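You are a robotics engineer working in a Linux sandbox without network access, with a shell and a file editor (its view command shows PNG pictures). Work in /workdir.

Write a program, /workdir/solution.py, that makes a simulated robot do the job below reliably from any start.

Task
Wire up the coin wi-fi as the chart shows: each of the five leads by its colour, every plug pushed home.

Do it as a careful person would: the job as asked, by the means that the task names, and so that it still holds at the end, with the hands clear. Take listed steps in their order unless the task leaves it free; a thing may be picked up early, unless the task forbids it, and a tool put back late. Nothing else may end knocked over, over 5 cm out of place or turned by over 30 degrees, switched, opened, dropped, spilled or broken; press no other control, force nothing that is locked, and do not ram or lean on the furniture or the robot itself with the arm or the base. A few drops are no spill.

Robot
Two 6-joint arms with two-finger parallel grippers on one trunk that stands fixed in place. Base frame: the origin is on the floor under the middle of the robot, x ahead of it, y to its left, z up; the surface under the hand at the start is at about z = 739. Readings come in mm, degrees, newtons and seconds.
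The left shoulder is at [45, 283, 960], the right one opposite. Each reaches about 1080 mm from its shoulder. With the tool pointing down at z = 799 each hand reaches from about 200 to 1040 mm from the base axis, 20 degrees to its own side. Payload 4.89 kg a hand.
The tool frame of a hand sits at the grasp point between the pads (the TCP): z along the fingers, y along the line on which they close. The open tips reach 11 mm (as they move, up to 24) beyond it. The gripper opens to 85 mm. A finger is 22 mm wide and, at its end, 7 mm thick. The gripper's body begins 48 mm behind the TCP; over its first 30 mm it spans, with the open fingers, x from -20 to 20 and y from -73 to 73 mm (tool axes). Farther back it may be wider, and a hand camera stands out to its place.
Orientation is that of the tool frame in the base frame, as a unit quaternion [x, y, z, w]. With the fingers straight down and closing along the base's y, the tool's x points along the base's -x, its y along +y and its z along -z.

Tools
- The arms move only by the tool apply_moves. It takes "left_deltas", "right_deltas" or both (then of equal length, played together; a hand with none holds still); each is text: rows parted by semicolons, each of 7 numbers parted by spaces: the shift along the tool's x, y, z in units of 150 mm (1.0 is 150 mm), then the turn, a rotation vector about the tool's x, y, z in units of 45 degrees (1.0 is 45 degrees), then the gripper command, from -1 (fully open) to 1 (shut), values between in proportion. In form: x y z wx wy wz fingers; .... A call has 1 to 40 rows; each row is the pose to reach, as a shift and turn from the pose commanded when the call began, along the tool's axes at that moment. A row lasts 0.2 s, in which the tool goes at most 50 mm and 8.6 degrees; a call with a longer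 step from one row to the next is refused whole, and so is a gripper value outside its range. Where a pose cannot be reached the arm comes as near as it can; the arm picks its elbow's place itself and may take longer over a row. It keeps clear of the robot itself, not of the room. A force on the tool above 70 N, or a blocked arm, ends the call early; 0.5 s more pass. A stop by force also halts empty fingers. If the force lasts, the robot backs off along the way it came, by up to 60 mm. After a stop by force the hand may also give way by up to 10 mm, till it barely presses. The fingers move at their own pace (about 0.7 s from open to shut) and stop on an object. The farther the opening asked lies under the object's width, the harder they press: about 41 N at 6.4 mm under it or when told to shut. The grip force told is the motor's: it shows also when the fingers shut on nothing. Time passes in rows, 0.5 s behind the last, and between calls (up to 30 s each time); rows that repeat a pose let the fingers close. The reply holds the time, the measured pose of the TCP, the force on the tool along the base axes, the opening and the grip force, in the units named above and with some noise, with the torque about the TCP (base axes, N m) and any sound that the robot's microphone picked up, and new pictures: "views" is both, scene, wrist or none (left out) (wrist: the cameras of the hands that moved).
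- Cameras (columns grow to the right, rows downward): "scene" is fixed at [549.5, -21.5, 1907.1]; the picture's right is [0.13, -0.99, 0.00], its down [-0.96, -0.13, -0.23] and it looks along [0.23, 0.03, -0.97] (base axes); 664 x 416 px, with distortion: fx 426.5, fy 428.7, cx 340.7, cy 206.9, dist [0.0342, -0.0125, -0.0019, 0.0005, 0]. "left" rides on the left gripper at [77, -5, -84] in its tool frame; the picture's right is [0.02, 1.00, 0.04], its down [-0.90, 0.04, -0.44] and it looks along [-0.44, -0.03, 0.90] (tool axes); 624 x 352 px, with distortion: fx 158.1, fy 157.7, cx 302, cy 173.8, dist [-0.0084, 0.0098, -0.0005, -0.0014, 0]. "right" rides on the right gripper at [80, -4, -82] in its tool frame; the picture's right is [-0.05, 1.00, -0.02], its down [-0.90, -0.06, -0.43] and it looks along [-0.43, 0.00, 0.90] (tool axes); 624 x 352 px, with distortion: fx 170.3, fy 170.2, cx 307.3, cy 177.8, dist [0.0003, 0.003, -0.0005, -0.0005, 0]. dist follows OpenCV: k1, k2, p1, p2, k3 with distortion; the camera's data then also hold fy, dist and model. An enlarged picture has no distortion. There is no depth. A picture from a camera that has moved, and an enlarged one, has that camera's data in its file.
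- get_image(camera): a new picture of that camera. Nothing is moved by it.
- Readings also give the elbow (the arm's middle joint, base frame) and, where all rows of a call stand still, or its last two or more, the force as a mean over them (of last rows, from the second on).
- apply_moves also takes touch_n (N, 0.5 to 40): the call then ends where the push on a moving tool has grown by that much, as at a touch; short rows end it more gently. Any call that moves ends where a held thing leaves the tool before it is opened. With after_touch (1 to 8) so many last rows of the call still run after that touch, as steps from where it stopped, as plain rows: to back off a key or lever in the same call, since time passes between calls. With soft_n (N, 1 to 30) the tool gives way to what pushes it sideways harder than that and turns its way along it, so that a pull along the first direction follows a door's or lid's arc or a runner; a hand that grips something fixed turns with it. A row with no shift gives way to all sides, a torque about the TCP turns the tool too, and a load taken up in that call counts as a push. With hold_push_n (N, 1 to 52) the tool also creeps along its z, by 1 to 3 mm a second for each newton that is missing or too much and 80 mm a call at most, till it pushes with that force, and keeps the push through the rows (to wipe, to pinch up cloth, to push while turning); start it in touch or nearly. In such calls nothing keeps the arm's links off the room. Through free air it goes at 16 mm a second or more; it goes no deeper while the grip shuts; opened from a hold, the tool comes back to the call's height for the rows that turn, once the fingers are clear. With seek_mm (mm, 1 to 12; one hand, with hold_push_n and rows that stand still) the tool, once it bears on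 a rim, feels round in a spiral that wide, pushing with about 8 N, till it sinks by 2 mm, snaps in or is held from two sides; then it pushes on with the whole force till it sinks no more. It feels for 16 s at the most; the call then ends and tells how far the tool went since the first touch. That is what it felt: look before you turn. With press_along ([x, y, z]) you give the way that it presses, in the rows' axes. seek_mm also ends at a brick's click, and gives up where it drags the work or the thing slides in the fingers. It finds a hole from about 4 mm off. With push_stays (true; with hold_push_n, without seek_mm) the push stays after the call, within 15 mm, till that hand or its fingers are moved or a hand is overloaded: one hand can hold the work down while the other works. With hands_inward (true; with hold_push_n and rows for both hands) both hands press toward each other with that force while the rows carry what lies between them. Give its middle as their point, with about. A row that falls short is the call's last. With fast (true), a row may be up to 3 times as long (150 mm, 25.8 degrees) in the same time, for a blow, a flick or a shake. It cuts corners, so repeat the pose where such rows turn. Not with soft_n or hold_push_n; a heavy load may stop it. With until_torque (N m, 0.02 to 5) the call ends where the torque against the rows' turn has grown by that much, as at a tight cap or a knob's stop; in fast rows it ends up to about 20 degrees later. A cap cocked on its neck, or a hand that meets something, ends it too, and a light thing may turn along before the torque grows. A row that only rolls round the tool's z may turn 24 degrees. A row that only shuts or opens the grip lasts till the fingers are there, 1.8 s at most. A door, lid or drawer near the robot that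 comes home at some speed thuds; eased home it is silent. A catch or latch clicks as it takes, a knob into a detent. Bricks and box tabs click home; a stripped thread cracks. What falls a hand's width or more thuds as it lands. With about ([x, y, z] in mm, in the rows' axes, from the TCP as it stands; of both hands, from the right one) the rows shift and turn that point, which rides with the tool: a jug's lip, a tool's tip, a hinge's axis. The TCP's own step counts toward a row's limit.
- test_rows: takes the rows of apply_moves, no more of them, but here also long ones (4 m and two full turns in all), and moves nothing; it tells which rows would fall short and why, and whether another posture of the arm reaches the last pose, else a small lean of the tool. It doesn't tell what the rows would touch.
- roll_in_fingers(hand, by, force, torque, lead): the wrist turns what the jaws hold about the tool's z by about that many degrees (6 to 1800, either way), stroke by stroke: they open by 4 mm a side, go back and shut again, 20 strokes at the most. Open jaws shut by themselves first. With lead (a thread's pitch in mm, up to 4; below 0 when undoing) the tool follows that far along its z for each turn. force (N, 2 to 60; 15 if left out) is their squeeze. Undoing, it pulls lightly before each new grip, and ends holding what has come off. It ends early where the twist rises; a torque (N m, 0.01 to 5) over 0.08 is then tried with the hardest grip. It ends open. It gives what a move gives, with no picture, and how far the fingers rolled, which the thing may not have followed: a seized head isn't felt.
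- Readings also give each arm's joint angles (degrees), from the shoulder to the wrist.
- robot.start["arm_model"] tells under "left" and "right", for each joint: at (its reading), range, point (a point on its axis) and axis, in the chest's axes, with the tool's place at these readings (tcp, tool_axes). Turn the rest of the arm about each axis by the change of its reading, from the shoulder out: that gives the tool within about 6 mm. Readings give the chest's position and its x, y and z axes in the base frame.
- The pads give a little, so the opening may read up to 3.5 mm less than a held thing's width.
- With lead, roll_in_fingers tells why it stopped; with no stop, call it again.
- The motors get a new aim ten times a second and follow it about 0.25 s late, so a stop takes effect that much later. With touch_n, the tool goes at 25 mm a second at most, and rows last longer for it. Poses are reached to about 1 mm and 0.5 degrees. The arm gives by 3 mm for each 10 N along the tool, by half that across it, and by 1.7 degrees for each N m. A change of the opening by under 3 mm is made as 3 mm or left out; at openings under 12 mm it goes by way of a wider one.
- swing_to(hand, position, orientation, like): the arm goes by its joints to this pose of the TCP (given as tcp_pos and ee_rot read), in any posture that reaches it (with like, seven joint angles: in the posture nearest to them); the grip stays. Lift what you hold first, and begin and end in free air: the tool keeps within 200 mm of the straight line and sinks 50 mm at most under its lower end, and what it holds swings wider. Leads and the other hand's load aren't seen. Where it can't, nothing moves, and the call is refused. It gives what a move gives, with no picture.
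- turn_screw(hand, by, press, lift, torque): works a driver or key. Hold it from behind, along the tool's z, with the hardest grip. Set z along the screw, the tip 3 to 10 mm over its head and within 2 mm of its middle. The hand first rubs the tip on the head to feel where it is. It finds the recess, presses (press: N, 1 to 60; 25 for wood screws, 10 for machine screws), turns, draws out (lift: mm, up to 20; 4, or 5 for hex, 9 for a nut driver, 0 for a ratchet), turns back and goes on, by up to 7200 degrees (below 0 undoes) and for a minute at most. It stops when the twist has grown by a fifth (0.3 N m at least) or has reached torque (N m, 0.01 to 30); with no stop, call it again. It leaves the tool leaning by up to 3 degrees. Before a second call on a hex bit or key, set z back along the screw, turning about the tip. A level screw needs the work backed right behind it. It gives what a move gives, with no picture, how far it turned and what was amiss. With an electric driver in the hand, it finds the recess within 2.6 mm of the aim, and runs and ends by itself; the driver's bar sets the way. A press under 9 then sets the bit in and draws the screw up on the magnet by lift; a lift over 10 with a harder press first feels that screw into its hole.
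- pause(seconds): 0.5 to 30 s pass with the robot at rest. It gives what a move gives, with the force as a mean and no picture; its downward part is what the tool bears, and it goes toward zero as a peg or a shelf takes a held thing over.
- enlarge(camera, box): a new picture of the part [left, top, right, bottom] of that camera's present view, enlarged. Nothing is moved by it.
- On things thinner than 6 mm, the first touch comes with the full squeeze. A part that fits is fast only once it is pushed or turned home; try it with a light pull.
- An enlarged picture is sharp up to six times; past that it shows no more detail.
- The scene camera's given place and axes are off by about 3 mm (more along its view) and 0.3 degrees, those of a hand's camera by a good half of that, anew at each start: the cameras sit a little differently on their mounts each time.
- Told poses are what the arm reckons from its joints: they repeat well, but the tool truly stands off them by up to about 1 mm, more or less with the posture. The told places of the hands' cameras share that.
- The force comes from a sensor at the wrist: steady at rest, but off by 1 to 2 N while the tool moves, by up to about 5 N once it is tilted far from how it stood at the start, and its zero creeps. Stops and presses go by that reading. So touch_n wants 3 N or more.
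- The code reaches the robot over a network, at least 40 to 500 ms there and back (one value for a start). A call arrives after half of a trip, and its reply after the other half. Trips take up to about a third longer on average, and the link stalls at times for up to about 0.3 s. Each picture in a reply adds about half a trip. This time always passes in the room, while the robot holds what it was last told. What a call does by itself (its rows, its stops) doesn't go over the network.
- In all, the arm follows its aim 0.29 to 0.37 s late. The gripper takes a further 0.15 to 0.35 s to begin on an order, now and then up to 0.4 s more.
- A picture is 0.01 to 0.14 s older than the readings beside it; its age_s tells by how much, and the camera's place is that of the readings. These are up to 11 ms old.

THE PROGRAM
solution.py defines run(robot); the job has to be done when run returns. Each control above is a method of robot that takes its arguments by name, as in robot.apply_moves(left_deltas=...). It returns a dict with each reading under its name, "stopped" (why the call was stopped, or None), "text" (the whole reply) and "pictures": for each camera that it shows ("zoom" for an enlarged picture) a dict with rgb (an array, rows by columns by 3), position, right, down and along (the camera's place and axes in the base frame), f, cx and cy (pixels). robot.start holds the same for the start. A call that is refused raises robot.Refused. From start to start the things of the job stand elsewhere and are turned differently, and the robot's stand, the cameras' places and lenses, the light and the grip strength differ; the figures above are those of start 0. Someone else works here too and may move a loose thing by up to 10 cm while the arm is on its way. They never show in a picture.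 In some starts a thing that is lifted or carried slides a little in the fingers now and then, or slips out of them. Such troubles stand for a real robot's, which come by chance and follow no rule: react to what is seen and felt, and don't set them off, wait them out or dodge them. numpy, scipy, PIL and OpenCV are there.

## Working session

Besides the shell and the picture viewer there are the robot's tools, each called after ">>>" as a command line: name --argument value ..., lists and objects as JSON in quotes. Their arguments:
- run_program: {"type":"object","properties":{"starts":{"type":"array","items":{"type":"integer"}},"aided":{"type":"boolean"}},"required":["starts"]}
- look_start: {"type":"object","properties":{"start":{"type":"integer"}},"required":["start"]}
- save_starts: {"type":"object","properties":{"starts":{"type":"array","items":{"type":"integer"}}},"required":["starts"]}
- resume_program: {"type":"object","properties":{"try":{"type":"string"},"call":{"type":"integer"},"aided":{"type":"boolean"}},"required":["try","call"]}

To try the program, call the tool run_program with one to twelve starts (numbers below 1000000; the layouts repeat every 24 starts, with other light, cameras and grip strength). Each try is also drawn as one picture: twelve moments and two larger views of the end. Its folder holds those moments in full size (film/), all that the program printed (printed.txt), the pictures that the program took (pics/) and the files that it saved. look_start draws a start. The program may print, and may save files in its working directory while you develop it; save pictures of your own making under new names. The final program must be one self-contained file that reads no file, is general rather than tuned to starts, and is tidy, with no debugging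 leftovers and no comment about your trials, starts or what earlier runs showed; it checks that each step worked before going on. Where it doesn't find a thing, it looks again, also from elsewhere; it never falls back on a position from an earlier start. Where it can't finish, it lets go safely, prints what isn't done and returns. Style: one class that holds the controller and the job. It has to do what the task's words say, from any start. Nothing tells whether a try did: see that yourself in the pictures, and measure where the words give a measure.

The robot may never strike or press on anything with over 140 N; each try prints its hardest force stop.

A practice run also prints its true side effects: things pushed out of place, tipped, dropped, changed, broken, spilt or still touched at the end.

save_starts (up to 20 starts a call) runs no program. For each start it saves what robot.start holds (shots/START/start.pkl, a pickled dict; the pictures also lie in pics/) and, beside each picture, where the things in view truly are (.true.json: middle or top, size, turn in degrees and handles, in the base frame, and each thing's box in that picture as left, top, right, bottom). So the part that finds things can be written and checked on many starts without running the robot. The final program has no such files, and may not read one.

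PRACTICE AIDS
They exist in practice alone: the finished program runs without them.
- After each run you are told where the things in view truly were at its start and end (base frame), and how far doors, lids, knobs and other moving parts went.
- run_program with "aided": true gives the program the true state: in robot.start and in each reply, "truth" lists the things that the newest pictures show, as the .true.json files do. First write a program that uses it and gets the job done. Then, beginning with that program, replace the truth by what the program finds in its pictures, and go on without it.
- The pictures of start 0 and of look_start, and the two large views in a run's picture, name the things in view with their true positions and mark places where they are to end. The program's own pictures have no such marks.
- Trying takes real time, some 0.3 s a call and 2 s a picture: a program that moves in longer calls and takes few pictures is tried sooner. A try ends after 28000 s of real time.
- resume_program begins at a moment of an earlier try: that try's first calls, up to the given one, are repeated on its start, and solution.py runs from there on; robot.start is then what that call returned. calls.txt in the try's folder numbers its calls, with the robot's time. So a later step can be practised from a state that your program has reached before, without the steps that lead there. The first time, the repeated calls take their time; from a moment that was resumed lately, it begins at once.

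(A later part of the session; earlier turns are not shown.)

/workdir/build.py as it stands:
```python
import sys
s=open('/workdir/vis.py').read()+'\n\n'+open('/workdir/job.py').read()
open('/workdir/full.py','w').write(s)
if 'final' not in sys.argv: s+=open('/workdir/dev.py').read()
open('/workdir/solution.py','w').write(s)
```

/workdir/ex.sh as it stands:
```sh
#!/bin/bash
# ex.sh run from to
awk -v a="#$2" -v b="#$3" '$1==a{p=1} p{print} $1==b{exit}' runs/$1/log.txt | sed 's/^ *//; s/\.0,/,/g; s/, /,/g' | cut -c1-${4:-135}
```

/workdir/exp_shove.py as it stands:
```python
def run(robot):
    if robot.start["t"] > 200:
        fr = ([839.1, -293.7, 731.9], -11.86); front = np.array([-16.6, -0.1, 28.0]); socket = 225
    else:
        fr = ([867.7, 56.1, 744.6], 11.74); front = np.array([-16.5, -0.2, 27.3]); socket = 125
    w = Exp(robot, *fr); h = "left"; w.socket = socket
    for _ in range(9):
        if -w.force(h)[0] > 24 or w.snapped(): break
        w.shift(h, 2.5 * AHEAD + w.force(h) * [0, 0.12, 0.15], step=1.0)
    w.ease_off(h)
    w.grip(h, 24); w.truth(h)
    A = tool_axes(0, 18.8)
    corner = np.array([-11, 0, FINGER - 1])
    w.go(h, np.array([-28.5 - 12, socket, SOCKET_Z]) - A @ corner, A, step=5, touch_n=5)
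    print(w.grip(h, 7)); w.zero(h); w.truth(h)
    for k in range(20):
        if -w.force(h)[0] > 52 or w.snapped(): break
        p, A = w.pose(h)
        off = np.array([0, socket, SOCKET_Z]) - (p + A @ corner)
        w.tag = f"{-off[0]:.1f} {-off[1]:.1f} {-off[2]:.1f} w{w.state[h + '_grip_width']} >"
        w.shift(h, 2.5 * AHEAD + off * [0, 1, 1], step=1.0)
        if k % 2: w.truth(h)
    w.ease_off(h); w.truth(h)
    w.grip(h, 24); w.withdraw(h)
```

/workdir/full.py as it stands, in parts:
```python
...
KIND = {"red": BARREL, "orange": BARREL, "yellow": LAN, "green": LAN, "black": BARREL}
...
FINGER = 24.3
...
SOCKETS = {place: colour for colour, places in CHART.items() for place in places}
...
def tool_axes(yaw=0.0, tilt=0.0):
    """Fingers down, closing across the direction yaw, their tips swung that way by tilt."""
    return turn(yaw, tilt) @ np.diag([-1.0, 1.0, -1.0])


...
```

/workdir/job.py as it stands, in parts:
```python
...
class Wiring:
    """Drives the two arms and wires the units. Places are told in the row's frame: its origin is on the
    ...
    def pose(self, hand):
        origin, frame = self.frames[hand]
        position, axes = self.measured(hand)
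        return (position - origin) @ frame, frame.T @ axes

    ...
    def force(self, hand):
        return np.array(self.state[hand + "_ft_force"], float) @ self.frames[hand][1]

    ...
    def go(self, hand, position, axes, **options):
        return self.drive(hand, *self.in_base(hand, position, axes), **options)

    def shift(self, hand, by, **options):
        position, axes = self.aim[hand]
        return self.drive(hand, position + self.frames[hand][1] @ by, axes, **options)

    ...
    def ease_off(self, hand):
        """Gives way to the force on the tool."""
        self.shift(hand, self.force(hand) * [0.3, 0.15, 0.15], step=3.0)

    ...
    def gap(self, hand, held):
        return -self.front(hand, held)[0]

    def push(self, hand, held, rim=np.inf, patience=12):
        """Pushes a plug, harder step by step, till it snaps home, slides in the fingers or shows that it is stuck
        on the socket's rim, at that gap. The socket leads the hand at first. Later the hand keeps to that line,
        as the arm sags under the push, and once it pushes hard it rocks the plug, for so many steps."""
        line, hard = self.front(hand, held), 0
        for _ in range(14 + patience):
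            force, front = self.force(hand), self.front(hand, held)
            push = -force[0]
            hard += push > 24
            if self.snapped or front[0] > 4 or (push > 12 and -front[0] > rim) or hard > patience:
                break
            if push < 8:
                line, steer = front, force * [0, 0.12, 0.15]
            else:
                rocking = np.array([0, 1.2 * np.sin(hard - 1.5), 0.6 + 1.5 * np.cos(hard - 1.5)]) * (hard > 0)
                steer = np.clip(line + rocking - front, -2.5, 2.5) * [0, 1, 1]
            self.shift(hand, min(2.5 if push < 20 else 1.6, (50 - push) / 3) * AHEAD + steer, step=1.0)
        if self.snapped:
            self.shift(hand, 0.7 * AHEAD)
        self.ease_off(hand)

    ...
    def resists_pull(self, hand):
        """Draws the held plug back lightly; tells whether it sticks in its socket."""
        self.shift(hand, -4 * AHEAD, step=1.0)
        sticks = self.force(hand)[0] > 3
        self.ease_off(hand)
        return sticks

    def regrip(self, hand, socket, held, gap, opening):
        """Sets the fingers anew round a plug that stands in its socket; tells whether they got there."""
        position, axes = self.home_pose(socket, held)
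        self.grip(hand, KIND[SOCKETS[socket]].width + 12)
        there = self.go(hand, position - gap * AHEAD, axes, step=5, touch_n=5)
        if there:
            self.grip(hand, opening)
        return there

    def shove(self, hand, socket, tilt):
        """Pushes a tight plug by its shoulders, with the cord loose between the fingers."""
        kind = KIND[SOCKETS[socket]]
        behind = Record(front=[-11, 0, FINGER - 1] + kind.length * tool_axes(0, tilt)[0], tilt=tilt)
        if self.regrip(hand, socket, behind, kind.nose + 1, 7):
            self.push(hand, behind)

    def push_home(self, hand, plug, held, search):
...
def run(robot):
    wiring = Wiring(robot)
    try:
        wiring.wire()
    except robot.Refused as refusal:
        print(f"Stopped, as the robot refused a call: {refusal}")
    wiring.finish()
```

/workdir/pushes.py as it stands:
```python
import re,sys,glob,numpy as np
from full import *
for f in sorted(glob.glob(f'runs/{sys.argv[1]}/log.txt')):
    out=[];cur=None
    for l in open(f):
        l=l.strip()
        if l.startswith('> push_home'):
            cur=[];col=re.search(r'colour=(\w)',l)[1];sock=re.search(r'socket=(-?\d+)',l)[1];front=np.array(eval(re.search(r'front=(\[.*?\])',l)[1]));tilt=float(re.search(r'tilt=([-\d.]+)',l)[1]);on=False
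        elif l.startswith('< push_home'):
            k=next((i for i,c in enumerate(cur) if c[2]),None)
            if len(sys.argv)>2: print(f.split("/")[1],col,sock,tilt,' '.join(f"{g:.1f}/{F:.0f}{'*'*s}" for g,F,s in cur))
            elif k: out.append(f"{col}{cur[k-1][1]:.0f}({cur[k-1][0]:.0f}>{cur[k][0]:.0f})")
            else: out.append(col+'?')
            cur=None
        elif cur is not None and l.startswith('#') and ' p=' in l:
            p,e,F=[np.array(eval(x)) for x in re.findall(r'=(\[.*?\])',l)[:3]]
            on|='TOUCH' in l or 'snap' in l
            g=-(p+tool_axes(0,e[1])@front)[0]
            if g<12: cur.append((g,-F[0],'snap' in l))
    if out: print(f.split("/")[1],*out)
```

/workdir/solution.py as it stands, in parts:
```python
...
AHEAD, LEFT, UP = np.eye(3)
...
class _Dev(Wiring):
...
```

```bash
cd /workdir; python pushes.py '023_*'; for r in runs/023*; do echo $r snap $(grep -c snap $r/log.txt) pop $(grep -c " pop" $r/log.txt) thud $(grep -c thud $r/log.txt) shove $(grep -c "> shove" $r/log.txt) seek $(grep -c SEEK $r/log.txt) tow $(grep -c "> tow" $r/log.txt) press $(grep -c "> press_on" $r/log.txt); done; ls runs/023_start1009; python pushes.py '023_*' v | grep -E "1016 r 225|1009 o 125"
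```

```text
023_start1009 o16(4>1) b11(4>0) y9(3>0) y8(1>-1) r11(2>-1) r9(0>-2) g12(3>0) g44(0>-2) b9(1>-0) o17(4>-0)
023_start1016 o14(0>-2) b18(3>-1) o14(2>-1) y10(3>2) r29(1>-1) r24(4>1) g11(0>-1) g12(-0>-2) b16(1>-1) y12(2>-0)
023_start1020 b13(1>-2) o19(2>-0) b22(2>-1) r26(3>-0) y21(4>1) o11(3>-1) g10(1>0) y15(2>-1) r17(3>1) g18(4>0)
023_start1021 y10(5>1) y24(4>0) b9(2>-0) b17(3>0) o24(4>1) r26(2>-2) r10(1>-1) o10(3>0) g11(2>0) g10(2>1)
023_start1022 b11(3>0) b17(4>1) o25(4>-0) y11(4>2) r32(1>-4) r14(4>1) o13(2>1) g11(3>1) g11(3>0) y15(5>1)
023_start1023 g8(0>-2) b11(1>-1) o13(1>-2) y13(0>-2) o19(2>-0) y19(3>-0) r20(2>-2) r17(3>-0) g9(2>-0) b9(4>1)
runs/023_start1009 snap 10 pop 0 thud 0 shove 0 seek 0 tow 2 press 0
runs/023_start1016 snap 10 pop 0 thud 0 shove 0 seek 0 tow 2 press 0
runs/023_start1020 snap 10 pop 0 thud 0 shove 0 seek 0 tow 3 press 0
runs/023_start1021 snap 10 pop 0 thud 0 shove 0 seek 0 tow 0 press 0
runs/023_start1022 snap 10 pop 0 thud 0 shove 0 seek 0 tow 2 press 0
runs/023_start1023 snap 10 pop 0 thud 0 shove 0 seek 0 tow 2 press 0
calls.txt
film
film.png
log.pkl
log.txt
pics
printed.txt
solution.py
023_start1009 o 125 18.4 6.3/-2 6.3/4 4.9/9 4.1/13 3.7/17 -0.1/15* -1.0/15 -1.1/2
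023_start1016 r 225 18.77 8.5/-0 8.1/8 7.3/11 6.2/16 5.3/21 5.0/24 4.0/27 3.9/29 0.8/26 0.7/29 -1.4/28* -2.3/28 -2.3/2
```

```bash
cd /workdir && python pushes.py '023_*' v | grep -E "1009 g|r 225"; n=$(grep -n "> push_home.*green" runs/023_start1009/log.txt | tail -1 | cut -d: -f1); sed -n "$((n-2)),$((n+24))p" runs/023_start1009/log.txt | sed 's/^ *//; s/\.0,/,/g; s/, /,/g' | cut -c1-150
```

```text
023_start1009 r 225 18.4 6.3/-3 5.7/3 4.7/6 3.3/10 1.8/11 -0.8/11* -0.9/14 -0.9/1
023_start1009 g -50 23.05 9.1/-1 7.5/4 6.0/6 4.9/10 3.4/12 0.2/9* 0.1/11 0.1/0
023_start1009 g -180 17.65 8.8/-0 8.4/4 5.2/4 4.4/9 4.0/14 1.1/15 0.8/22 0.8/26 0.8/32 0.7/35 0.4/40 0.2/44 -1.9/42* -2.0/45 -2.1/1
023_start1016 r 225 18.77 8.5/-0 8.1/8 7.3/11 6.2/16 5.3/21 5.0/24 4.0/27 3.9/29 0.8/26 0.7/29 -1.4/28* -2.3/28 -2.3/2
023_start1020 r 225 19.15 9.0/1 8.4/5 6.9/10 5.7/13 4.7/18 4.1/23 3.5/26 -0.3/20* -0.4/19 -0.4/4
023_start1021 r 225 18.4 7.4/-0 7.2/5 6.0/10 5.1/14 3.7/20 3.4/21 2.7/23 2.4/26 -2.4/18* -2.5/20 -2.5/2
023_start1022 r 225 18.02 7.9/-0 7.5/4 6.4/9 5.7/14 4.7/18 3.8/24 3.4/26 3.0/28 2.1/32 0.8/32 -4.1/24* -4.3/27 -4.2/2
023_start1023 r 225 17.65 4.6/-0 4.7/4 3.7/10 2.5/14 1.5/20 -1.7/16* -1.8/17 -1.9/4
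#282 zoom right check_hold
< check_hold {front=[-14.3,-0,28.1] tilt=17.65 score=0.72}
> push_home [right,{colour=green place=[-190.9,-260.6,6.0] yaw=-81.45 score=0.96 socket=-180},{front=[-14.3,-0,28.1] tilt=17.65 score=0.72},4] 
#283 r t=579 p=[-50,-179.7,89.9] ypr=[-0.2,17.6,-0.3] F=[-0.1,0.1,-0.7] w=15.1   
#284 r t=581 p=[-39.8,-179.8,66.8] ypr=[-0.2,17.6,-0.3] F=[0.3,0.6,-0.8] w=15.1   
#285 r t=582 p=[-39.8,-179.9,67.8] ypr=[-0.2,17.6,-0.3] F=[0.5,0.7,-1.2] w=15.1   
#286 r t=585 p=[-30.8,-179.6,67.0] ypr=[-0.1,17.3,-0.0] F=[0.4,0.7,-1.4] w=15.1  row 12 (right hand): TOUCH 
#287 r t=586 p=[-30.3,-179.6,67.2] ypr=[-0.1,17,-0.1] F=[-3.9,1.4,-2.3] w=14.8   
#288 r t=588 p=[-27.2,-179.5,67.1] ypr=[-0.2,17.2,-0.2] F=[-3.5,0.3,-1.5] w=14.8   
#289 r t=589 p=[-26.3,-179.6,67.0] ypr=[-0.1,17,-0.2] F=[-9.1,-0.2,0.1] w=14.8   
#290 r t=590 p=[-25.8,-179.4,67.2] ypr=[-0.1,16.8,-0.1] F=[-13.7,-0.1,1.5] w=14.8   
#291 r t=592 p=[-22.9,-179.4,67.2] ypr=[-0.2,16.8,-0.1] F=[-14.7,-1.2,-0.6] w=14.8   
#292 r t=593 p=[-22.5,-179.4,67.3] ypr=[-0.3,16.5,-0.0] F=[-21.9,0.4,1.8] w=14.8   
#293 r t=594 p=[-22.4,-179.4,67.4] ypr=[-0.3,16.3,-0.0] F=[-26.3,-1.2,2.1] w=14.8   
#294 r t=596 p=[-22.3,-179.8,67.1] ypr=[-0.3,16.1,0.0] F=[-31.6,-0.4,0.1] w=14.8   
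#295 r t=597 p=[-22.1,-179.7,67.1] ypr=[-0.1,15.8,-0.2] F=[-35,-1.7,-3.2] w=14.8   
#296 r t=598 p=[-21.6,-179.4,67.5] ypr=[-0.2,15.3,-0.3] F=[-39.6,-4.9,-5.9] w=14.8   
#297 r t=600 p=[-21.4,-179.4,67.5] ypr=[-0,15.2,-0.3] F=[-43.9,-6.7,-3.7] w=14.8   
#298 r t=601 p=[-19.3,-179.4,67.1] ypr=[0.1,15.3,-0.3] F=[-42.5,-3.6,-2.9] w=14.8 snap  
#299 r t=602 p=[-19.1,-179.4,67.1] ypr=[0.1,15.1,-0.2] F=[-44.9,-3.8,-2.4] w=14.8   
#300 r t=603 p=[-19.7,-179.5,66.4] ypr=[0.1,16.8,-0.1] F=[-0.7,-2.3,-12.5] w=14.8   
< push_home True
#301 r t=606 p=[-19.6,-179.5,66.6] ypr=[0.1,16.8,-0.1] F=[0.2,-0,-0.9] w=26.8   
> withdraw [right] 
#302 r t=611 p=[-54.6,-179.9,180.4] ypr=[-0,17.2,0.1] F=[0.2,-0.4,-1.0] w=26.8   
< withdraw None
< fetch True
```

```bash
cd /workdir && cat > forces.py <<'EOF'
import subprocess,sys,collections,numpy as np
D=collections.defaultdict(list)
for pat in sys.argv[1:]:
    for l in subprocess.run(['python','pushes.py',pat,'v'],capture_output=True,text=True).stdout.splitlines():
        p=l.split()
        k=next((i for i,x in enumerate(p[4:]) if x.endswith('*')),None)
        if k: D[p[1],int(p[2])].append(max(float(x.strip('*').split('/')[1]) for x in p[4:][max(k-3,0):k+1]))
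for k in sorted(D,key=lambda k:k[1]): print(k,len(D[k]),np.percentile(D[k],[0,10,25,50,75,90,100]).round())
EOF
python forces.py '01[0-7]_*' '023_*'
```

```text
('g', -180) 51 [ 9. 10. 12. 15. 20. 33. 44.]
('o', -130) 53 [11. 14. 14. 17. 19. 23. 27.]
('g', -50) 52 [10. 10. 12. 14. 17. 22. 40.]
('b', 0) 53 [ 9. 11. 14. 17. 19. 22. 27.]
('y', 50) 50 [ 8. 10. 11. 14. 18. 23. 42.]
('o', 125) 51 [ 8. 10. 10. 15. 18. 21. 31.]
('b', 175) 52 [ 9. 11. 12. 16. 19. 22. 26.]
('r', 225) 50 [11. 13. 16. 20. 26. 29. 32.]
('y', 310) 52 [10. 11. 14. 18. 20. 24. 44.]
('r', 360) 51 [ 1. 10. 12. 15. 18. 21. 30.]
```

```bash
cd /workdir && python - <<'EOF'
s=open('job.py').read()
a=s.index('            if push < 8:\n'); b=s.index('            self.shift(hand, min(2.5 if push < 20')
s=s[:a]+'''            line = front if push < 8 else line
            rocking = np.array([0, 1.2 * np.sin(hard - 1.5), 0.6 + 1.5 * np.cos(hard - 1.5)]) * (hard > 0)
            steer = np.clip(line + rocking - front, -2.5, 2.5) * [0, 1, 1] + force * [0, 0.12, 0.15]
'''+s[b:]
open('job.py','w').write(s)
EOF
python build.py; cat > provoke2.py <<'EOF'


_push = Wiring.push
def _weak(self, hand, held, rim=np.inf, patience=12):
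    if self.opening[hand] > 0 or patience < 12:
        return _push(self, hand, held, rim, patience)
    g0 = self.gap(hand, held)
    for _ in range(6):
        if self.snapped or -self.force(hand)[0] > 10 or g0 - self.gap(hand, held) > 2.6: break
        self.shift(hand, 2 * AHEAD + self.force(hand) * [0, 0.12, 0.15], step=1.0)
    self.ease_off(hand)
_Dev.push = _weak
_rp = _Dev.resists_pull
_Dev.resists_pull = lambda self, hand: _rp(self, hand)
EOF
cat provoke2.py >> solution.py
```

```text
(no output)
```

>>> run_program --starts '[64,65]' --aided true

```text
start 64: the program ran to its end; ended at 3889 s after 1812 calls; force stops 0; side effects: none; picture: runs/024_start64/film.png
truly, at the start (base frame, mm): red lead middle [623.0, 114.0, 738.0]; red plug middle [673.0, 211.0, 740.0], turned -55.0 degrees; red plug middle [723.0, 156.0, 740.0], turned -34.0 degrees; yellow lead middle [673.0, 118.0, 737.0]; yellow plug middle [753.0, 202.0, 740.0], turned -70.0 degrees; yellow plug middle [788.0, 108.0, 740.0], turned -70.0 degrees; black lead middle [751.0, -76.0, 737.0]; black plug middle [837.0, -35.0, 740.0], turned -97.0 degrees; black plug middle [863.0, -85.0, 740.0], turned -62.0 degrees; orange lead middle [736.0, 22.0, 738.0]; orange plug middle [854.0, -4.0, 740.0], turned -131.0 degrees; orange plug middle [789.0, -58.0, 740.0], turned -107.0 degrees; green lead middle [837.0, -428.0, 737.0]; green plug middle [861.0, -306.0, 740.0], turned -26.0 degrees; green plug middle [896.0, -365.0, 740.0], turned -4.0 degrees
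truly, at the end (base frame, mm): red lead middle [625.0, 128.0, 737.0]; red plug middle [678.0, 252.0, 740.0], turned -37.0 degrees; red plug middle [736.0, 117.0, 740.0], turned -62.0 degrees; yellow lead middle [618.0, 93.0, 739.0]; yellow plug middle [704.0, 197.0, 740.0], turned -64.0 degrees; yellow plug middle [723.0, -6.0, 741.0], turned -118.0 degrees; black lead middle [726.0, -85.0, 750.0]; black plug middle [699.0, 39.0, 740.0], turned -37.0 degrees; black plug middle [879.0, -86.0, 779.0], turned -80.0 degrees; orange lead middle [803.0, -102.0, 760.0]; orange plug middle [857.0, 37.0, 779.0], turned -80.0 degrees; orange plug middle [901.0, -213.0, 778.0], turned -82.0 degrees; green lead middle [802.0, -214.0, 757.0]; green plug middle [889.0, -135.0, 779.0], turned -80.0 degrees; green plug middle [912.0, -263.0, 779.0], turned -80.0 degrees
Not done: the red lead is not plugged into the modem unit.
Not done: the red lead is not plugged into the power unit.
Not done: the yellow lead is not plugged into the modem unit.
Not done: the yellow lead is not plugged into the timer unit.
Not done: the black lead is not plugged into the power unit.
plugged 5 setbacks 27

start 65: the program ran to its end; ended at 3782 s after 1868 calls; force stops 0; side effects: none; picture: runs/024_start65/film.png
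truly, at the start (base frame, mm): red lead middle [742.0, 348.0, 740.0]; red plug middle [841.0, 388.0, 744.0], turned -124.0 degrees; red plug middle [821.0, 230.0, 744.0], turned -120.0 degrees; yellow lead middle [764.0, 163.0, 740.0]; yellow plug middle [867.0, 191.0, 744.0], turned -81.0 degrees; yellow plug middle [862.0, 96.0, 744.0], turned -117.0 degrees; black lead middle [696.0, -1.0, 740.0]; black plug middle [752.0, 105.0, 744.0], turned -55.0 degrees; black plug middle [823.0, -33.0, 744.0], turned -90.0 degrees; orange lead middle [702.0, -143.0, 740.0]; orange plug middle [833.0, -117.0, 744.0], turned -95.0 degrees; orange plug middle [765.0, -217.0, 744.0], turned -98.0 degrees; green lead middle [651.0, -351.0, 740.0]; green plug middle [733.0, -309.0, 744.0], turned -103.0 degrees; green plug middle [766.0, -352.0, 744.0], turned -65.0 degrees
truly, at the end (base frame, mm): red lead middle [740.0, 230.0, 752.0]; red plug middle [896.0, 253.0, 782.0], turned -95.0 degrees; red plug middle [734.0, 129.0, 744.0], turned -99.0 degrees; yellow lead middle [807.0, 80.0, 765.0]; yellow plug middle [894.0, 202.0, 783.0], turned -92.0 degrees; yellow plug middle [874.0, -56.0, 783.0], turned -97.0 degrees; black lead middle [789.0, -40.0, 763.0]; black plug middle [882.0, 68.0, 782.0], turned -93.0 degrees; black plug middle [868.0, -106.0, 782.0], turned -94.0 degrees; orange lead middle [766.0, -90.0, 758.0]; orange plug middle [878.0, 18.0, 782.0], turned -92.0 degrees; orange plug middle [803.0, -230.0, 745.0], turned -113.0 degrees; green lead middle [763.0, -211.0, 760.0]; green plug middle [867.0, -157.0, 782.0], turned -94.0 degrees; green plug middle [857.0, -286.0, 782.0], turned -95.0 degrees
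Not done: the red lead is not plugged into the power unit.
Not done: the orange lead is not plugged into the aerial unit.
plugged 8 setbacks 26
```

```bash
cd /workdir; for r in runs/024*; do echo $r snap $(grep -c snap $r/log.txt) pop $(grep -c " pop" $r/log.txt) thud $(grep -c thud $r/log.txt) shove $(grep -c "> shove" $r/log.txt) seek $(grep -c SEEK $r/log.txt) tow $(grep -c "> tow" $r/log.txt) putdown $(grep -c "> put_down" $r/log.txt); grep -h "< resists_pull" $r/log.txt | sort | uniq -c; done
cat > shoves.py <<'EOF'
import re,sys,glob,numpy as np
from full import *
for f in sorted(glob.glob(f'runs/{sys.argv[1]}/log.txt')):
    cur=None
    for l in open(f):
        l=l.strip()
        if l.startswith('> shove'):
            cur=[];head=l[8:];sock=int(l.split(',')[1]);L=KIND[SOCKETS[sock]].length
        elif l.startswith('< shove'):
            print(f.split('/')[1][9:],n,head,' '.join(cur)); cur=None
        elif cur is not None and l.startswith('#') and ' p=' in l:
            p,e,F=[np.array(eval(x)) for x in re.findall(r'=(\[.*?\])',l)[:3]]
            c=p+tool_axes(0,e[1])@[-11,0,FINGER-1]; n=l.split()[0]
            if len(cur)==2: cur.append('w'+re.search(r'w=([\d.]+)',l)[1])
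            else: cur.append(f"{-c[0]-L:.1f}/{-F[0]:.0f}"+'*'*('snap' in l)+'T'*('TOUCH' in l))
EOF
python shoves.py '024*' | cut -c1-240
```

```text
runs/024_start64 snap 5 pop 0 thud 0 shove 7 seek 12 tow 5 putdown 26
     53     < resists_pull False
      7     < resists_pull True
runs/024_start65 snap 8 pop 0 thud 0 shove 13 seek 6 tow 6 putdown 22
     46     < resists_pull False
     13     < resists_pull True
64 #159 [right, 0, 26.90] -18.8/1 11.1/-0 w6.6 9.3/1 6.8/4 5.3/6 4.2/11 2.5/12 0.1/15* 0.1/15 0.1/4
64 #360 [right, -130, 18.77] -16.4/0 8.2/-0 w7.0 6.2/-0 3.5/0 1.0/-0 -1.4/0 -3.8/0 -6.5/0 -6.5/0
64 #573 [right, -130, 19.90] -20.0/0 8.8/0 w7.0 7.1/2 5.4/3 5.0/10 4.2/17 3.9/22 3.9/27 3.7/30 3.4/32 3.2/39 3.2/45 1.4/46 1.2/46 1.1/48 1.2/52 1.2/48 1.2/50 1.2/50 1.1/51 1.0/3
64 #961 [right, -130, 19.52] -18.7/0 7.6/-1 w7.0 5.8/1 4.6/6 4.3/12 3.5/19 1.8/20 -0.2/21* -0.2/24 -0.1/2
64 #1004 [right, 125, 18.40] -20.5/-0 11.0/-1 w7.0 8.9/-1 5.7/-1 3.9/-0 2.4/2 2.0/10 -0.2/10* -0.3/10 -0.2/4
64 #1184 [right, -50, 25.77] -15.5/-0 13.7/-0 w7.4 11.4/-0 9.3/-1 7.4/3 6.2/6 4.8/10 2.2/8 0.1/11* -0.0/13 0.5/2
64 #1228 [right, -180, 19.15] -13.6/-1 14.6/-1 w7.4 11.8/-1 9.7/1 8.5/3 7.0/5 1.3/-1 1.3/7 1.2/13 -2.1/10* -2.8/10 -2.9/-0
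65 #125 [right, 125, 18.40] -18.2/0 10.8/-0 w6.7 8.4/0 5.6/-0 3.1/2 2.8/5 1.8/11 0.8/16 0.4/21 -0.4/23 -3.9/19* -3.9/21 -3.9/4
65 #219 [right, 0, 26.15] -20.7/-0 10.5/-1 w6.7 8.2/-0 6.1/-0 3.8/0 1.5/2 1.1/8 0.8/14 -1.2/16 -3.9/16* -3.9/18 -3.5/2
65 #367 [right, -130, 18.77] -18.7/-1 10.6/-0 w7.1 8.8/-0 5.4/-1 3.5/-2 1.0/-0 -2.1/-0 -4.1/-0 -4.0/-0
65 #446 [right, -130, 18.77] -18.4/-1 10.4/-1 w7.1 8.5/-0 5.0/-0 3.2/-0 1.0/-0 -1.3/-0 -4.4/-0 -4.4/-0
65 #496 [right, -50, 25.02] -16.0/-1 13.2/-1 w7.6 11.5/-1 9.3/-1 6.0/-1 5.2/2 3.3/5 2.3/8 0.6/12 -1.4/15 -1.5/20 -3.1/22* -3.0/26 -2.5/5
65 #589 [right, -180, 18.02] -16.8/-0 14.1/-1 w7.6 11.4/-0 8.3/-1 6.6/1 5.2/4 3.4/7 1.0/10 0.6/13 0.3/22 0.3/24 -2.9/20* -3.0/20 -2.7/6
65 #845 [left, 310, 19.15] -14.9/-1 13.8/-1 w7.6 11.3/-1 9.3/-0 7.4/2 6.8/8 5.8/13 5.6/19 3.9/23 3.8/26 -1.3/15* -1.4/19 -1.0/2
65 #913 [left, 50, 25.77] -13.1/0 14.2/-1 w7.6 12.4/-0 9.6/-1 7.9/3 6.0/5 4.0/9 3.9/16 3.9/22 3.4/22 0.3/18* -0.3/19 -0.2/-0
65 #1015 [left, 360, 18.40] -19.4/-0 10.5/-1 w6.7 8.7/-1 6.4/0 3.8/-0 3.2/5 3.2/12 2.6/17 -1.5/15* -1.5/16 -1.2/3
65 #1157 [left, 225, 18.40] -19.2/-1 7.9/-1 w7.1 5.5/-1 2.9/-0 -0.0/-0 -2.0/-0 -4.9/-0 -4.9/-0
65 #1312 [left, 175, 18.77] -17.7/-0 10.7/-1 w7.1 8.6/-1 5.7/-1 5.2/6 4.2/9 3.9/15 2.2/18 -1.5/14* -1.6/17 -1.3/2
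65 #1451 [left, 225, 18.40] -18.7/-0 7.4/-1 w7.1 5.1/-1 4.8/5 -0.7/-1 -2.4/-0 -4.7/-1 -5.7/-0
65 #1590 [right, -130, 19.52] -17.8/0 11.2/0 w7.1 9.1/-0 5.6/-0 3.6/-0 1.5/0 -1.1/0 -3.6/0 -6.4/0 -6.2/-0
```

```bash
cd /workdir && ./ex.sh 024_start64 543 583 125; echo; ./ex.sh 024_start65 352 371 125
```

```text
#543 r t=1158 p=[-28.2,-129.5,65.8] ypr=[-0.1,20,-0.2] F=[0.2,-2.5,-2.0] w=12.1   
#544 r t=1159 p=[-28.2,-129.9,65.8] ypr=[0.3,20,0.2] F=[1.1,3.8,-2.5] w=12.1   
#545 r t=1160 p=[-28.1,-129.8,65.9] ypr=[0.1,19.9,-0.0] F=[-0.9,1.5,-1.8] w=12.1   
< in_socket False
#546 r t=1178 p=[-26.5,-129.2,67.6] ypr=[0.7,19.5,-2.3] F=[-5.8,-1.2,0.2] w=12.1   SEEK
#547 r t=1179 p=[-26.4,-129,67.7] ypr=[0.7,19.3,-2.3] F=[-10,-1.9,1.4] w=11.7   
#548 r t=1180 p=[-26,-128.8,67.8] ypr=[0.6,19.1,-2.4] F=[-16.2,-1.7,2.8] w=11.7   
#549 r t=1182 p=[-26.2,-128.8,67.5] ypr=[0.6,19.7,-2.3] F=[-1,-2.3,-2.1] w=11.7   
> resists_pull [right] 
#550 r t=1183 p=[-27,-128.8,67.6] ypr=[0.6,20.4,-2.4] F=[11.9,-0.9,-3.3] w=11.7   
#551 r t=1184 p=[-26.8,-128.7,67.9] ypr=[0.6,19.8,-2.3] F=[-3,-1.5,0.6] w=11.7   
< resists_pull True
> shove [right,-130,19.90] 
> regrip [right,-130,{front=[-37.8,0,33.0] tilt=19.90},10.50,7] 
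#552 r t=1186 p=[-26.7,-128.4,67.4] ypr=[0.6,19.8,-2.3] F=[-0.5,0.1,1.2] w=23.8   
#553 r t=1188 p=[-55.8,-128.1,63.0] ypr=[-0.3,20.5,0.1] F=[-0,0.4,1.2] w=23.8   
#554 r t=1189 p=[-55.8,-128.2,63.0] ypr=[-0.3,20.5,0.1] F=[0.1,-0,1.1] w=7.0   
< regrip True
#555 r t=1191 p=[-54,-128.2,63.0] ypr=[-0.3,20.4,0.1] F=[-1.7,-0.7,1.3] w=7.4   
#556 r t=1192 p=[-52.3,-128.1,62.8] ypr=[-0.3,20.4,0.1] F=[-2.7,-0.8,1.1] w=8.2   
#557 r t=1194 p=[-51.8,-128,62.6] ypr=[-0.3,19.9,0.1] F=[-10.3,0.1,0.6] w=8.2   
#558 r t=1195 p=[-50.9,-128.7,62.5] ypr=[-0.3,19.6,0.1] F=[-17.4,-0.1,1.1] w=8.2   
#559 r t=1196 p=[-50.5,-128.3,62.8] ypr=[-0.5,19.2,0.0] F=[-21.9,-2.1,0.9] w=8.6   
#560 r t=1198 p=[-50.4,-128.3,63.2] ypr=[-0.4,19,0.2] F=[-26.9,-0.5,-0.2] w=8.6   
#561 r t=1199 p=[-50,-128.3,63.8] ypr=[-0.4,18.5,0.1] F=[-30.3,-0.6,-2.0] w=8.6   
#562 r t=1200 p=[-49.7,-128,64.7] ypr=[-0.5,18.4,-0.0] F=[-31.8,-2.1,-4.3] w=8.6   
#563 r t=1202 p=[-49.4,-127.9,65.3] ypr=[-0.5,18,-0.1] F=[-39.1,-4,-3.6] w=8.6   
#564 r t=1203 p=[-49.3,-127.8,65.4] ypr=[-0.6,17.9,-0.2] F=[-45.2,-4.6,0.1] w=8.6   
#565 r t=1205 p=[-47.6,-128.2,64.0] ypr=[-0.5,18,0.0] F=[-45.5,-5.7,1.0] w=8.2   
#566 r t=1206 p=[-47.3,-128.5,63.5] ypr=[-0.3,17.7,0.2] F=[-46.1,-2.4,0.3] w=8.2   
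#567 r t=1208 p=[-47.1,-128.5,63.6] ypr=[-0.3,17.5,0.3] F=[-47.5,-0.9,-3.5] w=8.2   
#568 r t=1209 p=[-47,-128.5,63.7] ypr=[-0.4,17,0.3] F=[-51.8,-1.1,-6.4] w=8.2   
#569 r t=1211 p=[-47,-128.4,63.8] ypr=[-0.5,17,0.2] F=[-48.2,-4.7,-8.8] w=8.2   
#570 r t=1212 p=[-47,-128.4,63.8] ypr=[-0.6,16.9,0.1] F=[-50.3,-6.7,-8.5] w=8.2   
#571 r t=1213 p=[-47,-128.3,63.8] ypr=[-0.6,16.9,0.1] F=[-50.3,-6.6,-8.6] w=8.2   
#572 r t=1214 p=[-46.9,-128.5,63.8] ypr=[-0.4,16.9,0.1] F=[-50.7,-3.6,-8.3] w=8.2   
#573 r t=1216 p=[-47.5,-128.6,63.1] ypr=[-0.2,19.1,0.3] F=[-2.9,0.8,-14.3] w=8.2   
< shove None
> regrip [right,-130,{front=[-14.9,0,26.9] tilt=19.90 score=0.73},3,0] 
#574 r t=1218 p=[-47.5,-128.5,63.2] ypr=[-0.2,18.9,0.4] F=[-0.1,0.4,0.7] w=23.8   
#575 r t=1220 p=[-25.8,-129.2,64.4] ypr=[-0.2,20,0.3] F=[-0.2,0.2,1.1] w=23.8   
#576 r t=1221 p=[-25.8,-129.6,64.5] ypr=[-0.3,20,0.2] F=[-0.5,-0.6,1.2] w=12.1   
< regrip True
#577 r t=1223 p=[-45.8,-129.8,65.2] ypr=[-0.2,20,0.3] F=[-0.2,0.5,1.1] w=12.1   
< push_home False
> put_down [right,{colour=orange place=[-121.8,-124.3,6.0] yaw=0.13 score=0.96 socket=-130},{front=[-15.2,-0,26.3] tilt=18}] 
> free_spot [{colour=orange place=[-121.8,-124.3,6.0] yaw=0.13 score=0.96 socket=-130},[-45.8,-129.8,65.2],39,[-112.5,-129.7,
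< free_spot [-80,-144.7,6.0]
#578 r t=1227 p=[-102.7,-144.3,90.9] ypr=[0.4,18.1,-0.1] F=[-0.1,0.5,0.8] w=12.1   
#579 r t=1232 p=[-101.9,-144.4,26.4] ypr=[0.4,18.1,-0.1] F=[0.3,0.2,1.7] w=12.1  row 23 (right hand): TOUCH 
#580 r t=1234 p=[-101.9,-144.4,26.4] ypr=[0.4,18.1,-0.1] F=[-0.1,0.1,1.2] w=24.6   
#581 r t=1235 p=[-102.1,-144.9,38.4] ypr=[0.4,18.1,-0.1] F=[0.4,0.5,1.1] w=24.6   
#582 r t=1237 p=[-102,-144.8,38.4] ypr=[0.4,18.1,-0.1] F=[-0.2,0.6,0.9] w=50.3   
> withdraw [right] 
#583 r t=1244 p=[-148.1,-144.7,178.0] ypr=[0.4,18.1,-0.1] F=[-0.3,1.1,0.6] w=32.4   

#352 r t=723 p=[-27.4,-129.9,64.7] ypr=[0.1,18.5,0.1] F=[-6.5,-0.1,0.6] w=11.5   
#353 r t=725 p=[-26.4,-129.9,64.8] ypr=[0.1,18.4,0.1] F=[-9.1,-0.2,1.2] w=11.5   
#354 r t=726 p=[-25.7,-130.1,64.8] ypr=[0.1,18.2,0.1] F=[-13.5,0.1,1.9] w=11.5   
#355 r t=727 p=[-25.9,-130,64.6] ypr=[-0,18.7,0.1] F=[-3,-0.8,-0.1] w=11.5   
> resists_pull [right] 
#356 r t=729 p=[-27.4,-129.9,64.2] ypr=[0,19.1,0.2] F=[6.5,1.4,-0.9] w=11.5   
#357 r t=730 p=[-28.7,-130,64.8] ypr=[0.1,18.7,0.1] F=[-2.3,0,-0.3] w=11.5   
< resists_pull True
> shove [right,-130,18.77] 
> regrip [right,-130,{front=[-38,0,32.5] tilt=18.77},10.50,7] 
#358 r t=731 p=[-27.7,-130.3,64.6] ypr=[0.1,18.7,0.1] F=[1.1,-0.8,-0.9] w=23.5   
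#359 r t=733 p=[-57,-130.3,63.0] ypr=[0.1,18.7,0.1] F=[0.5,-0.9,-0.6] w=23.5   
#360 r t=734 p=[-57,-130.3,63.1] ypr=[0.1,18.7,0.1] F=[0.4,-0.6,-0.3] w=7.1   
< regrip True
#361 r t=736 p=[-55.2,-131,63.3] ypr=[0.1,18.7,0.1] F=[0.4,-0.7,-0.7] w=7.1   
#362 r t=737 p=[-51.8,-130.8,63.4] ypr=[0.1,18.7,0.1] F=[0.6,-0.7,-0.1] w=7.1   
#363 r t=738 p=[-49.9,-131.2,62.5] ypr=[0.1,18.7,0.1] F=[1.5,-0.8,-0.5] w=7.1   
#364 r t=740 p=[-47.4,-130.6,62.4] ypr=[0.1,18.7,0.1] F=[0.1,-0.5,0.0] w=7.1   
#365 r t=741 p=[-44.3,-131.1,62.5] ypr=[0.1,18.7,0.1] F=[0.2,-0.5,-0.4] w=7.1   
#366 r t=742 p=[-42.3,-131.4,62.7] ypr=[0.1,18.7,0.1] F=[0.3,-0.8,-0.6] w=7.1   
#367 r t=743 p=[-42.4,-131.3,62.8] ypr=[0.1,18.7,0.1] F=[0.4,-1,-0.3] w=7.1   
< shove None
> regrip [right,-130,{front=[-15.7,0.2,25.9] tilt=18.77 score=0.48},3,0] 
#368 r t=745 p=[-42.4,-131.3,62.8] ypr=[0.1,18.7,0.1] F=[0.5,-0.9,-0.3] w=23.9   
#369 r t=746 p=[-26.4,-130.2,64.3] ypr=[0.1,18.7,0.1] F=[0.1,-1,-0.5] w=24.4   
#370 r t=748 p=[-26.5,-130.2,64.1] ypr=[0.1,18.7,0.1] F=[-0.1,-1.1,-0.4] w=0.0   
< regrip True
#371 r t=750 p=[-46.5,-131,64.3] ypr=[0.1,18.7,0.1] F=[0.9,-0.8,-0.6] w=0.0   
```

```bash
cd /workdir && python - <<'EOF'
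s=open('job.py').read()
s=s.replace("np.clip(line + rocking - front, -2.5, 2.5) * [0, 1, 1] + force * [0, 0.12, 0.15]","np.clip(line + rocking - front, -2, 2) * [0, 1, 1] + force * [0, 0.15, 0.25 if hard else 0.15]")
s=s.replace("rim=np.inf, patience=12","rim=np.inf, patience=8")
s=s.replace("sticks = self.force(hand)[0] > 3","sticks = self.force(hand)[0] > 5")
s=s.replace('''        there = self.go(hand, position - gap * AHEAD, axes, step=5, touch_n=5)
        if there:
            self.grip''','''        there = self.go(hand, position - gap * AHEAD, axes, step=5, touch_n=5, rest=1)
        if there:
            self.shift(hand, position - gap * AHEAD - self.pose(hand)[0])
            self.grip''')
s=s.replace("[-11, 0, FINGER - 1] + kind.length","[-11, 0, FINGER - 2] + kind.length")
s=s.replace('''        if self.regrip(hand, socket, behind, kind.nose + 1, 7):
            self.push(hand, behind)
''','''        if self.regrip(hand, socket, behind, kind.nose - 1.5, 7):
            self.push(hand, behind)
            if not self.snapped:
                self.push(hand, behind)
''')
open('job.py','w').write(s)
p=open('provoke2.py').read().replace('patience=12','patience=8').replace('patience < 12','patience < 8').replace('> 10 or g0 - self.gap(hand, held) > 2.6','> 16 or g0 - self.gap(hand, held) > (2.8 if self.state[hand + "_grip_width"] < 13 else 5)').replace('range(6)','range(9)').replace('_rp(self, hand)\n','True\n').replace('2 * AHEAD','1.6 * AHEAD')
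p+='''_sv = _Dev.survey
_cnt = []
def _survey(self, v):
    _cnt.append(1)
    if len(_cnt) > 15: raise RuntimeError("enough")
    return _sv(self, v)
_Dev.survey = _survey
'''
open('provoke2.py','w').write(p)
EOF
python build.py; cat provoke2.py >> solution.py; cat provoke2.py
```

```text
_push = Wiring.push
def _weak(self, hand, held, rim=np.inf, patience=8):
    if self.opening[hand] > 0 or patience < 8:
        return _push(self, hand, held, rim, patience)
    g0 = self.gap(hand, held)
    for _ in range(9):
        if self.snapped or -self.force(hand)[0] > 16 or g0 - self.gap(hand, held) > (2.8 if self.state[hand + "_grip_width"] < 13 else 5): break
        self.shift(hand, 1.6 * AHEAD + self.force(hand) * [0, 0.12, 0.15], step=1.0)
    self.ease_off(hand)
_Dev.push = _weak
_rp = _Dev.resists_pull
_Dev.resists_pull = lambda self, hand: True
_sv = _Dev.survey
_cnt = []
def _survey(self, v):
    _cnt.append(1)
    if len(_cnt) > 15: raise RuntimeError("enough")
    return _sv(self, v)
_Dev.survey = _survey
```

>>> run_program --starts '[64,65,67]' --aided true

```text
start 64: the program ran to its end; ended at 1095 s after 554 calls; force stops 0; side effects: none; picture: runs/025_start64/film.png
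truly, at the start (base frame, mm): red lead middle [623.0, 114.0, 738.0]; red plug middle [673.0, 211.0, 740.0], turned -55.0 degrees; red plug middle [723.0, 156.0, 740.0], turned -34.0 degrees; yellow lead middle [673.0, 118.0, 737.0]; yellow plug middle [753.0, 202.0, 740.0], turned -70.0 degrees; yellow plug middle [788.0, 108.0, 740.0], turned -70.0 degrees; black lead middle [751.0, -76.0, 737.0]; black plug middle [837.0, -35.0, 740.0], turned -97.0 degrees; black plug middle [863.0, -85.0, 740.0], turned -62.0 degrees; orange lead middle [736.0, 22.0, 738.0]; orange plug middle [854.0, -4.0, 740.0], turned -131.0 degrees; orange plug middle [789.0, -58.0, 740.0], turned -107.0 degrees; green lead middle [837.0, -428.0, 737.0]; green plug middle [861.0, -306.0, 740.0], turned -26.0 degrees; green plug middle [896.0, -365.0, 740.0], turned -4.0 degrees
truly, at the end (base frame, mm): red lead middle [732.0, 188.0, 759.0]; red plug middle [817.0, 269.0, 779.0], turned -80.0 degrees; red plug middle [840.0, 136.0, 779.0], turned -80.0 degrees; yellow lead middle [772.0, 79.0, 764.0]; yellow plug middle [827.0, 220.0, 779.0], turned -79.0 degrees; yellow plug middle [872.0, -36.0, 779.0], turned -80.0 degrees; black lead middle [773.0, -16.0, 755.0]; black plug middle [848.0, 86.0, 780.0], turned -80.0 degrees; black plug middle [879.0, -86.0, 779.0], turned -80.0 degrees; orange lead middle [807.0, -94.0, 767.0]; orange plug middle [857.0, 37.0, 779.0], turned -80.0 degrees; orange plug middle [902.0, -214.0, 779.0], turned -81.0 degrees; green lead middle [802.0, -210.0, 757.0]; green plug middle [889.0, -134.0, 779.0], turned -81.0 degrees; green plug middle [912.0, -263.0, 779.0], turned -80.0 degrees
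plugged 10 setbacks 0

start 65: the program ran to its end; ended at 870 s after 467 calls; force stops 0; side effects: none; picture: runs/025_start65/film.png
truly, at the start (base frame, mm): red lead middle [742.0, 348.0, 740.0]; red plug middle [841.0, 388.0, 744.0], turned -124.0 degrees; red plug middle [821.0, 230.0, 744.0], turned -120.0 degrees; yellow lead middle [764.0, 163.0, 740.0]; yellow plug middle [867.0, 191.0, 744.0], turned -81.0 degrees; yellow plug middle [862.0, 96.0, 744.0], turned -117.0 degrees; black lead middle [696.0, -1.0, 740.0]; black plug middle [752.0, 105.0, 744.0], turned -55.0 degrees; black plug middle [823.0, -33.0, 744.0], turned -90.0 degrees; orange lead middle [702.0, -143.0, 740.0]; orange plug middle [833.0, -117.0, 744.0], turned -95.0 degrees; orange plug middle [765.0, -217.0, 744.0], turned -98.0 degrees; green lead middle [651.0, -351.0, 740.0]; green plug middle [733.0, -309.0, 744.0], turned -103.0 degrees; green plug middle [766.0, -352.0, 744.0], turned -65.0 degrees
truly, at the end (base frame, mm): red lead middle [794.0, 192.0, 762.0]; red plug middle [896.0, 252.0, 782.0], turned -93.0 degrees; red plug middle [886.0, 118.0, 784.0], turned -95.0 degrees; yellow lead middle [806.0, 79.0, 766.0]; yellow plug middle [894.0, 202.0, 783.0], turned -93.0 degrees; yellow plug middle [875.0, -56.0, 783.0], turned -96.0 degrees; black lead middle [783.0, -14.0, 759.0]; black plug middle [882.0, 68.0, 783.0], turned -95.0 degrees; black plug middle [869.0, -106.0, 782.0], turned -94.0 degrees; orange lead middle [791.0, -101.0, 765.0]; orange plug middle [878.0, 18.0, 782.0], turned -93.0 degrees; orange plug middle [859.0, -235.0, 783.0], turned -96.0 degrees; green lead middle [763.0, -214.0, 761.0]; green plug middle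 [867.0, -156.0, 782.0], turned -95.0 degrees; green plug middle [857.0, -286.0, 782.0], turned -95.0 degrees
plugged 10 setbacks 0

start 67: the program ran to its end; ended at 906 s after 476 calls; force stops 0; side effects: none; picture: runs/025_start67/film.png
truly, at the start (base frame, mm): red lead middle [655.0, 333.0, 748.0]; red plug middle [767.0, 395.0, 751.0], turned -72.0 degrees; red plug middle [742.0, 280.0, 751.0], turned -79.0 degrees; yellow lead middle [708.0, 178.0, 748.0]; yellow plug middle [822.0, 156.0, 751.0], turned -140.0 degrees; yellow plug middle [714.0, 42.0, 751.0], turned -170.0 degrees; black lead middle [687.0, 62.0, 748.0]; black plug middle [810.0, 99.0, 751.0], turned -94.0 degrees; black plug middle [766.0, 6.0, 751.0], turned -86.0 degrees; orange lead middle [719.0, -104.0, 748.0]; orange plug middle [808.0, -57.0, 751.0], turned -96.0 degrees; orange plug middle [831.0, -124.0, 751.0], turned -73.0 degrees; green lead middle [701.0, -235.0, 748.0]; green plug middle [789.0, -228.0, 751.0], turned -131.0 degrees; green plug middle [809.0, -290.0, 751.0], turned -99.0 degrees
truly, at the end (base frame, mm): red lead middle [774.0, 242.0, 768.0]; red plug middle [872.0, 306.0, 789.0], turned -91.0 degrees; red plug middle [871.0, 171.0, 790.0], turned -90.0 degrees; yellow lead middle [794.0, 126.0, 776.0]; yellow plug middle [873.0, 255.0, 790.0], turned -90.0 degrees; yellow plug middle [871.0, -4.0, 790.0], turned -91.0 degrees; black lead middle [777.0, 36.0, 767.0]; black plug middle [871.0, 121.0, 790.0], turned -90.0 degrees; black plug middle [869.0, -54.0, 790.0], turned -91.0 degrees; orange lead middle [791.0, -59.0, 771.0]; orange plug middle [870.0, 70.0, 790.0], turned -87.0 degrees; orange plug middle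 [868.0, -184.0, 790.0], turned -91.0 degrees; green lead middle [771.0, -172.0, 768.0]; green plug middle [870.0, -104.0, 790.0], turned -90.0 degrees; green plug middle [870.0, -234.0, 789.0], turned -90.0 degrees
plugged 10 setbacks 0
```

```bash
cd /workdir; python shoves.py '025*' | cut -c1-260
```

```text
64 #84 [right, -130, 18.77] -18.6/0 8.1/-0 w23.8 8.1/-0 5.9/0 4.4/3 4.0/12 3.8/18 0.9/16 -0.8/20* -0.9/24 -0.6/3
64 #126 [right, 0, 25.40] -22.5/-0 8.2/-0 w24.6 7.0/-0 5.3/2 3.2/4 0.5/-0 -0.1/7 -2.0/11* -2.2/12 -2.3/3
64 #168 [left, 175, 17.65] -23.3/1 8.2/1 w24.6 7.5/1 5.2/2 3.4/4 1.3/5 -0.0/8 -0.3/15 -3.2/13* -3.7/13 -3.8/4
64 #236 [left, 310, 18.40] -21.6/2 11.8/1 w26.9 10.8/1 8.1/1 5.4/2 3.4/1 0.6/2 -1.1/4 -1.4/12 -1.6/18 -4.0/19* -4.0/18 -3.4/4
64 #278 [right, -50, 25.77] -18.9/0 11.0/-1 w26.9 10.4/0 8.0/0 5.8/0 4.4/6 4.0/11 1.4/11* 0.9/10 1.1/3
64 #345 [right, -180, 19.15] -19.6/1 11.0/-0 w26.9 10.5/-0 8.1/0 5.6/1 3.5/3 3.1/8 3.0/17 -0.1/15* -0.2/17 0.4/6
64 #390 [left, 360, 18.40] -21.5/1 7.5/1 w24.6 7.4/1 5.3/2 3.2/1 1.1/2 0.4/10 0.3/17 -0.1/21 -2.7/18 -4.4/19* -4.5/25 -4.1/4
64 #435 [left, 225, 18.02] -22.5/1 7.7/1 w23.8 8.6/1 5.7/1 3.1/1 1.3/2 0.1/6 -0.2/13 -1.5/16 -3.5/18* -4.6/17 -4.3/4
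64 #479 [right, 50, 25.77] -18.7/0 10.7/-0 w26.9 10.7/-0 8.2/-0 6.0/0 4.5/3 4.3/12 4.3/19 0.8/14* 0.0/16 0.4/4
64 #544 [left, 125, 18.02] -23.1/1 7.9/1 w24.6 7.9/1 5.1/1 2.9/1 0.4/2 -1.6/4 -2.0/10 -3.2/13* -3.8/13 -3.8/5
65 #63 [left, 310, 19.52] -17.8/-1 10.8/-1 w26.9 10.8/-0 8.3/-0 6.2/-0 3.9/-0 3.2/6 3.0/14 2.9/20 2.7/28 -1.5/19* -1.6/22 -0.9/5
65 #107 [right, 125, 18.40] -20.2/0 8.3/-0 w24.4 7.2/-0 5.0/0 2.8/-0 1.0/3 0.8/9 0.8/17 0.1/20 -3.5/16* -3.9/17 -3.7/3
65 #150 [right, 0, 25.02] -18.5/-0 7.8/-0 w24.4 7.6/-0 5.3/1 2.4/0 1.5/5 1.3/11 0.9/17 -2.1/16 -4.2/16* -4.2/20 -3.9/3
65 #194 [right, -130, 18.02] -21.0/-0 8.2/-0 w23.5 7.3/-0 5.0/-1 2.9/-0 1.3/4 1.0/12 0.7/17 0.3/23 -3.7/16* -4.0/16 -3.9/3
65 #236 [left, 360, 18.77] -22.3/-0 7.3/-1 w24.4 8.5/-1 6.1/-1 4.0/1 1.3/-0 0.9/6 0.6/12 -1.2/16* -1.9/18 -1.5/1
65 #280 [left, 50, 26.15] -18.9/-0 11.0/-2 w26.9 11.0/-1 8.2/-1 5.4/-1 4.0/4 3.7/8 3.3/15 -1.4/7* -1.3/13 -1.0/0
65 #323 [right, -50, 25.02] -19.3/-0 11.6/-1 w26.9 10.5/0 8.1/-1 5.0/0 3.3/1 2.5/5 1.8/12 -0.6/12 -3.1/13* -3.2/15 -3.1/2
65 #370 [right, -180, 16.05] -20.4/-0 11.4/-1 w26.9 11.5/-1 8.7/-1 6.0/-0 4.1/-0 2.1/3 1.8/9 0.3/11 -1.2/19 -1.3/27 -1.4/28 -3.4/29* -3.3/29 -3.0/2
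65 #413 [left, 175, 18.77] -18.6/-1 8.3/-1 w24.4 8.2/-1 5.0/-1 3.6/2 3.3/8 3.1/14 3.3/21 3.1/27 -1.8/18* -1.8/18 -1.8/4
65 #457 [left, 225, 18.40] -19.1/-1 7.6/-2 w23.5 7.9/-1 5.8/-1 3.9/2 3.6/10 3.4/15 2.5/22 2.1/24 -2.0/18* -1.9/19 -1.7/4
67 #61 [right, -130, 18.77] -18.6/-1 8.4/-1 w23.6 7.9/-1 5.3/-1 3.7/2 3.5/9 3.0/14 2.2/20 1.7/22 -2.3/15* -2.5/17 -2.2/3
67 #105 [left, 310, 18.77] -19.0/-0 11.2/-0 w26.8 10.2/-1 8.3/0 5.2/-0 3.4/1 3.3/10 3.2/16 -0.7/11* -0.7/14 -0.8/3
67 #147 [left, 175, 17.65] -19.5/-0 7.8/-1 w23.6 7.9/-0 5.7/0 3.7/1 1.9/6 1.9/13 -0.3/13* -1.5/14 -1.5/0
67 #189 [left, 125, 19.15] -17.8/-0 7.9/-0 w23.6 7.2/0 5.1/0 3.3/2 2.9/10 2.7/16 -0.5/14* -0.9/14 -0.5/3
67 #266 [right, -180, 16.05] -22.4/0 10.1/-1 w26.8 11.6/-1 9.2/-0 6.9/-1 4.2/-0 1.6/0 1.4/7 1.2/14 -1.5/14* -1.6/14 -1.3/5
67 #310 [left, 50, 26.15] -20.1/-0 11.4/-1 w26.8 9.9/-0 7.8/-0 5.6/1 4.0/6 3.8/10 1.7/10 -0.6/11* -0.6/11 -0.7/4
67 #355 [left, 225, 18.77] -17.9/-1 8.2/-1 w24.4 7.6/-1 5.9/2 3.8/4 3.8/10 3.7/19 2.8/23 0.2/20 -0.9/21* -1.3/23 -1.4/5
67 #400 [left, 360, 19.15] -17.9/-1 7.7/-1 w23.6 7.7/-1 6.1/-0 3.5/1 3.2/7 2.9/14 2.8/20 2.0/25 -1.5/20* -1.5/22 -2.3/-1
67 #466 [right, 0, 25.02] -20.8/-1 8.5/-1 w23.6 7.2/-2 5.3/0 2.9/5 2.5/9 2.4/16 2.3/19 -2.4/16* -2.4/17 -2.0/3
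```

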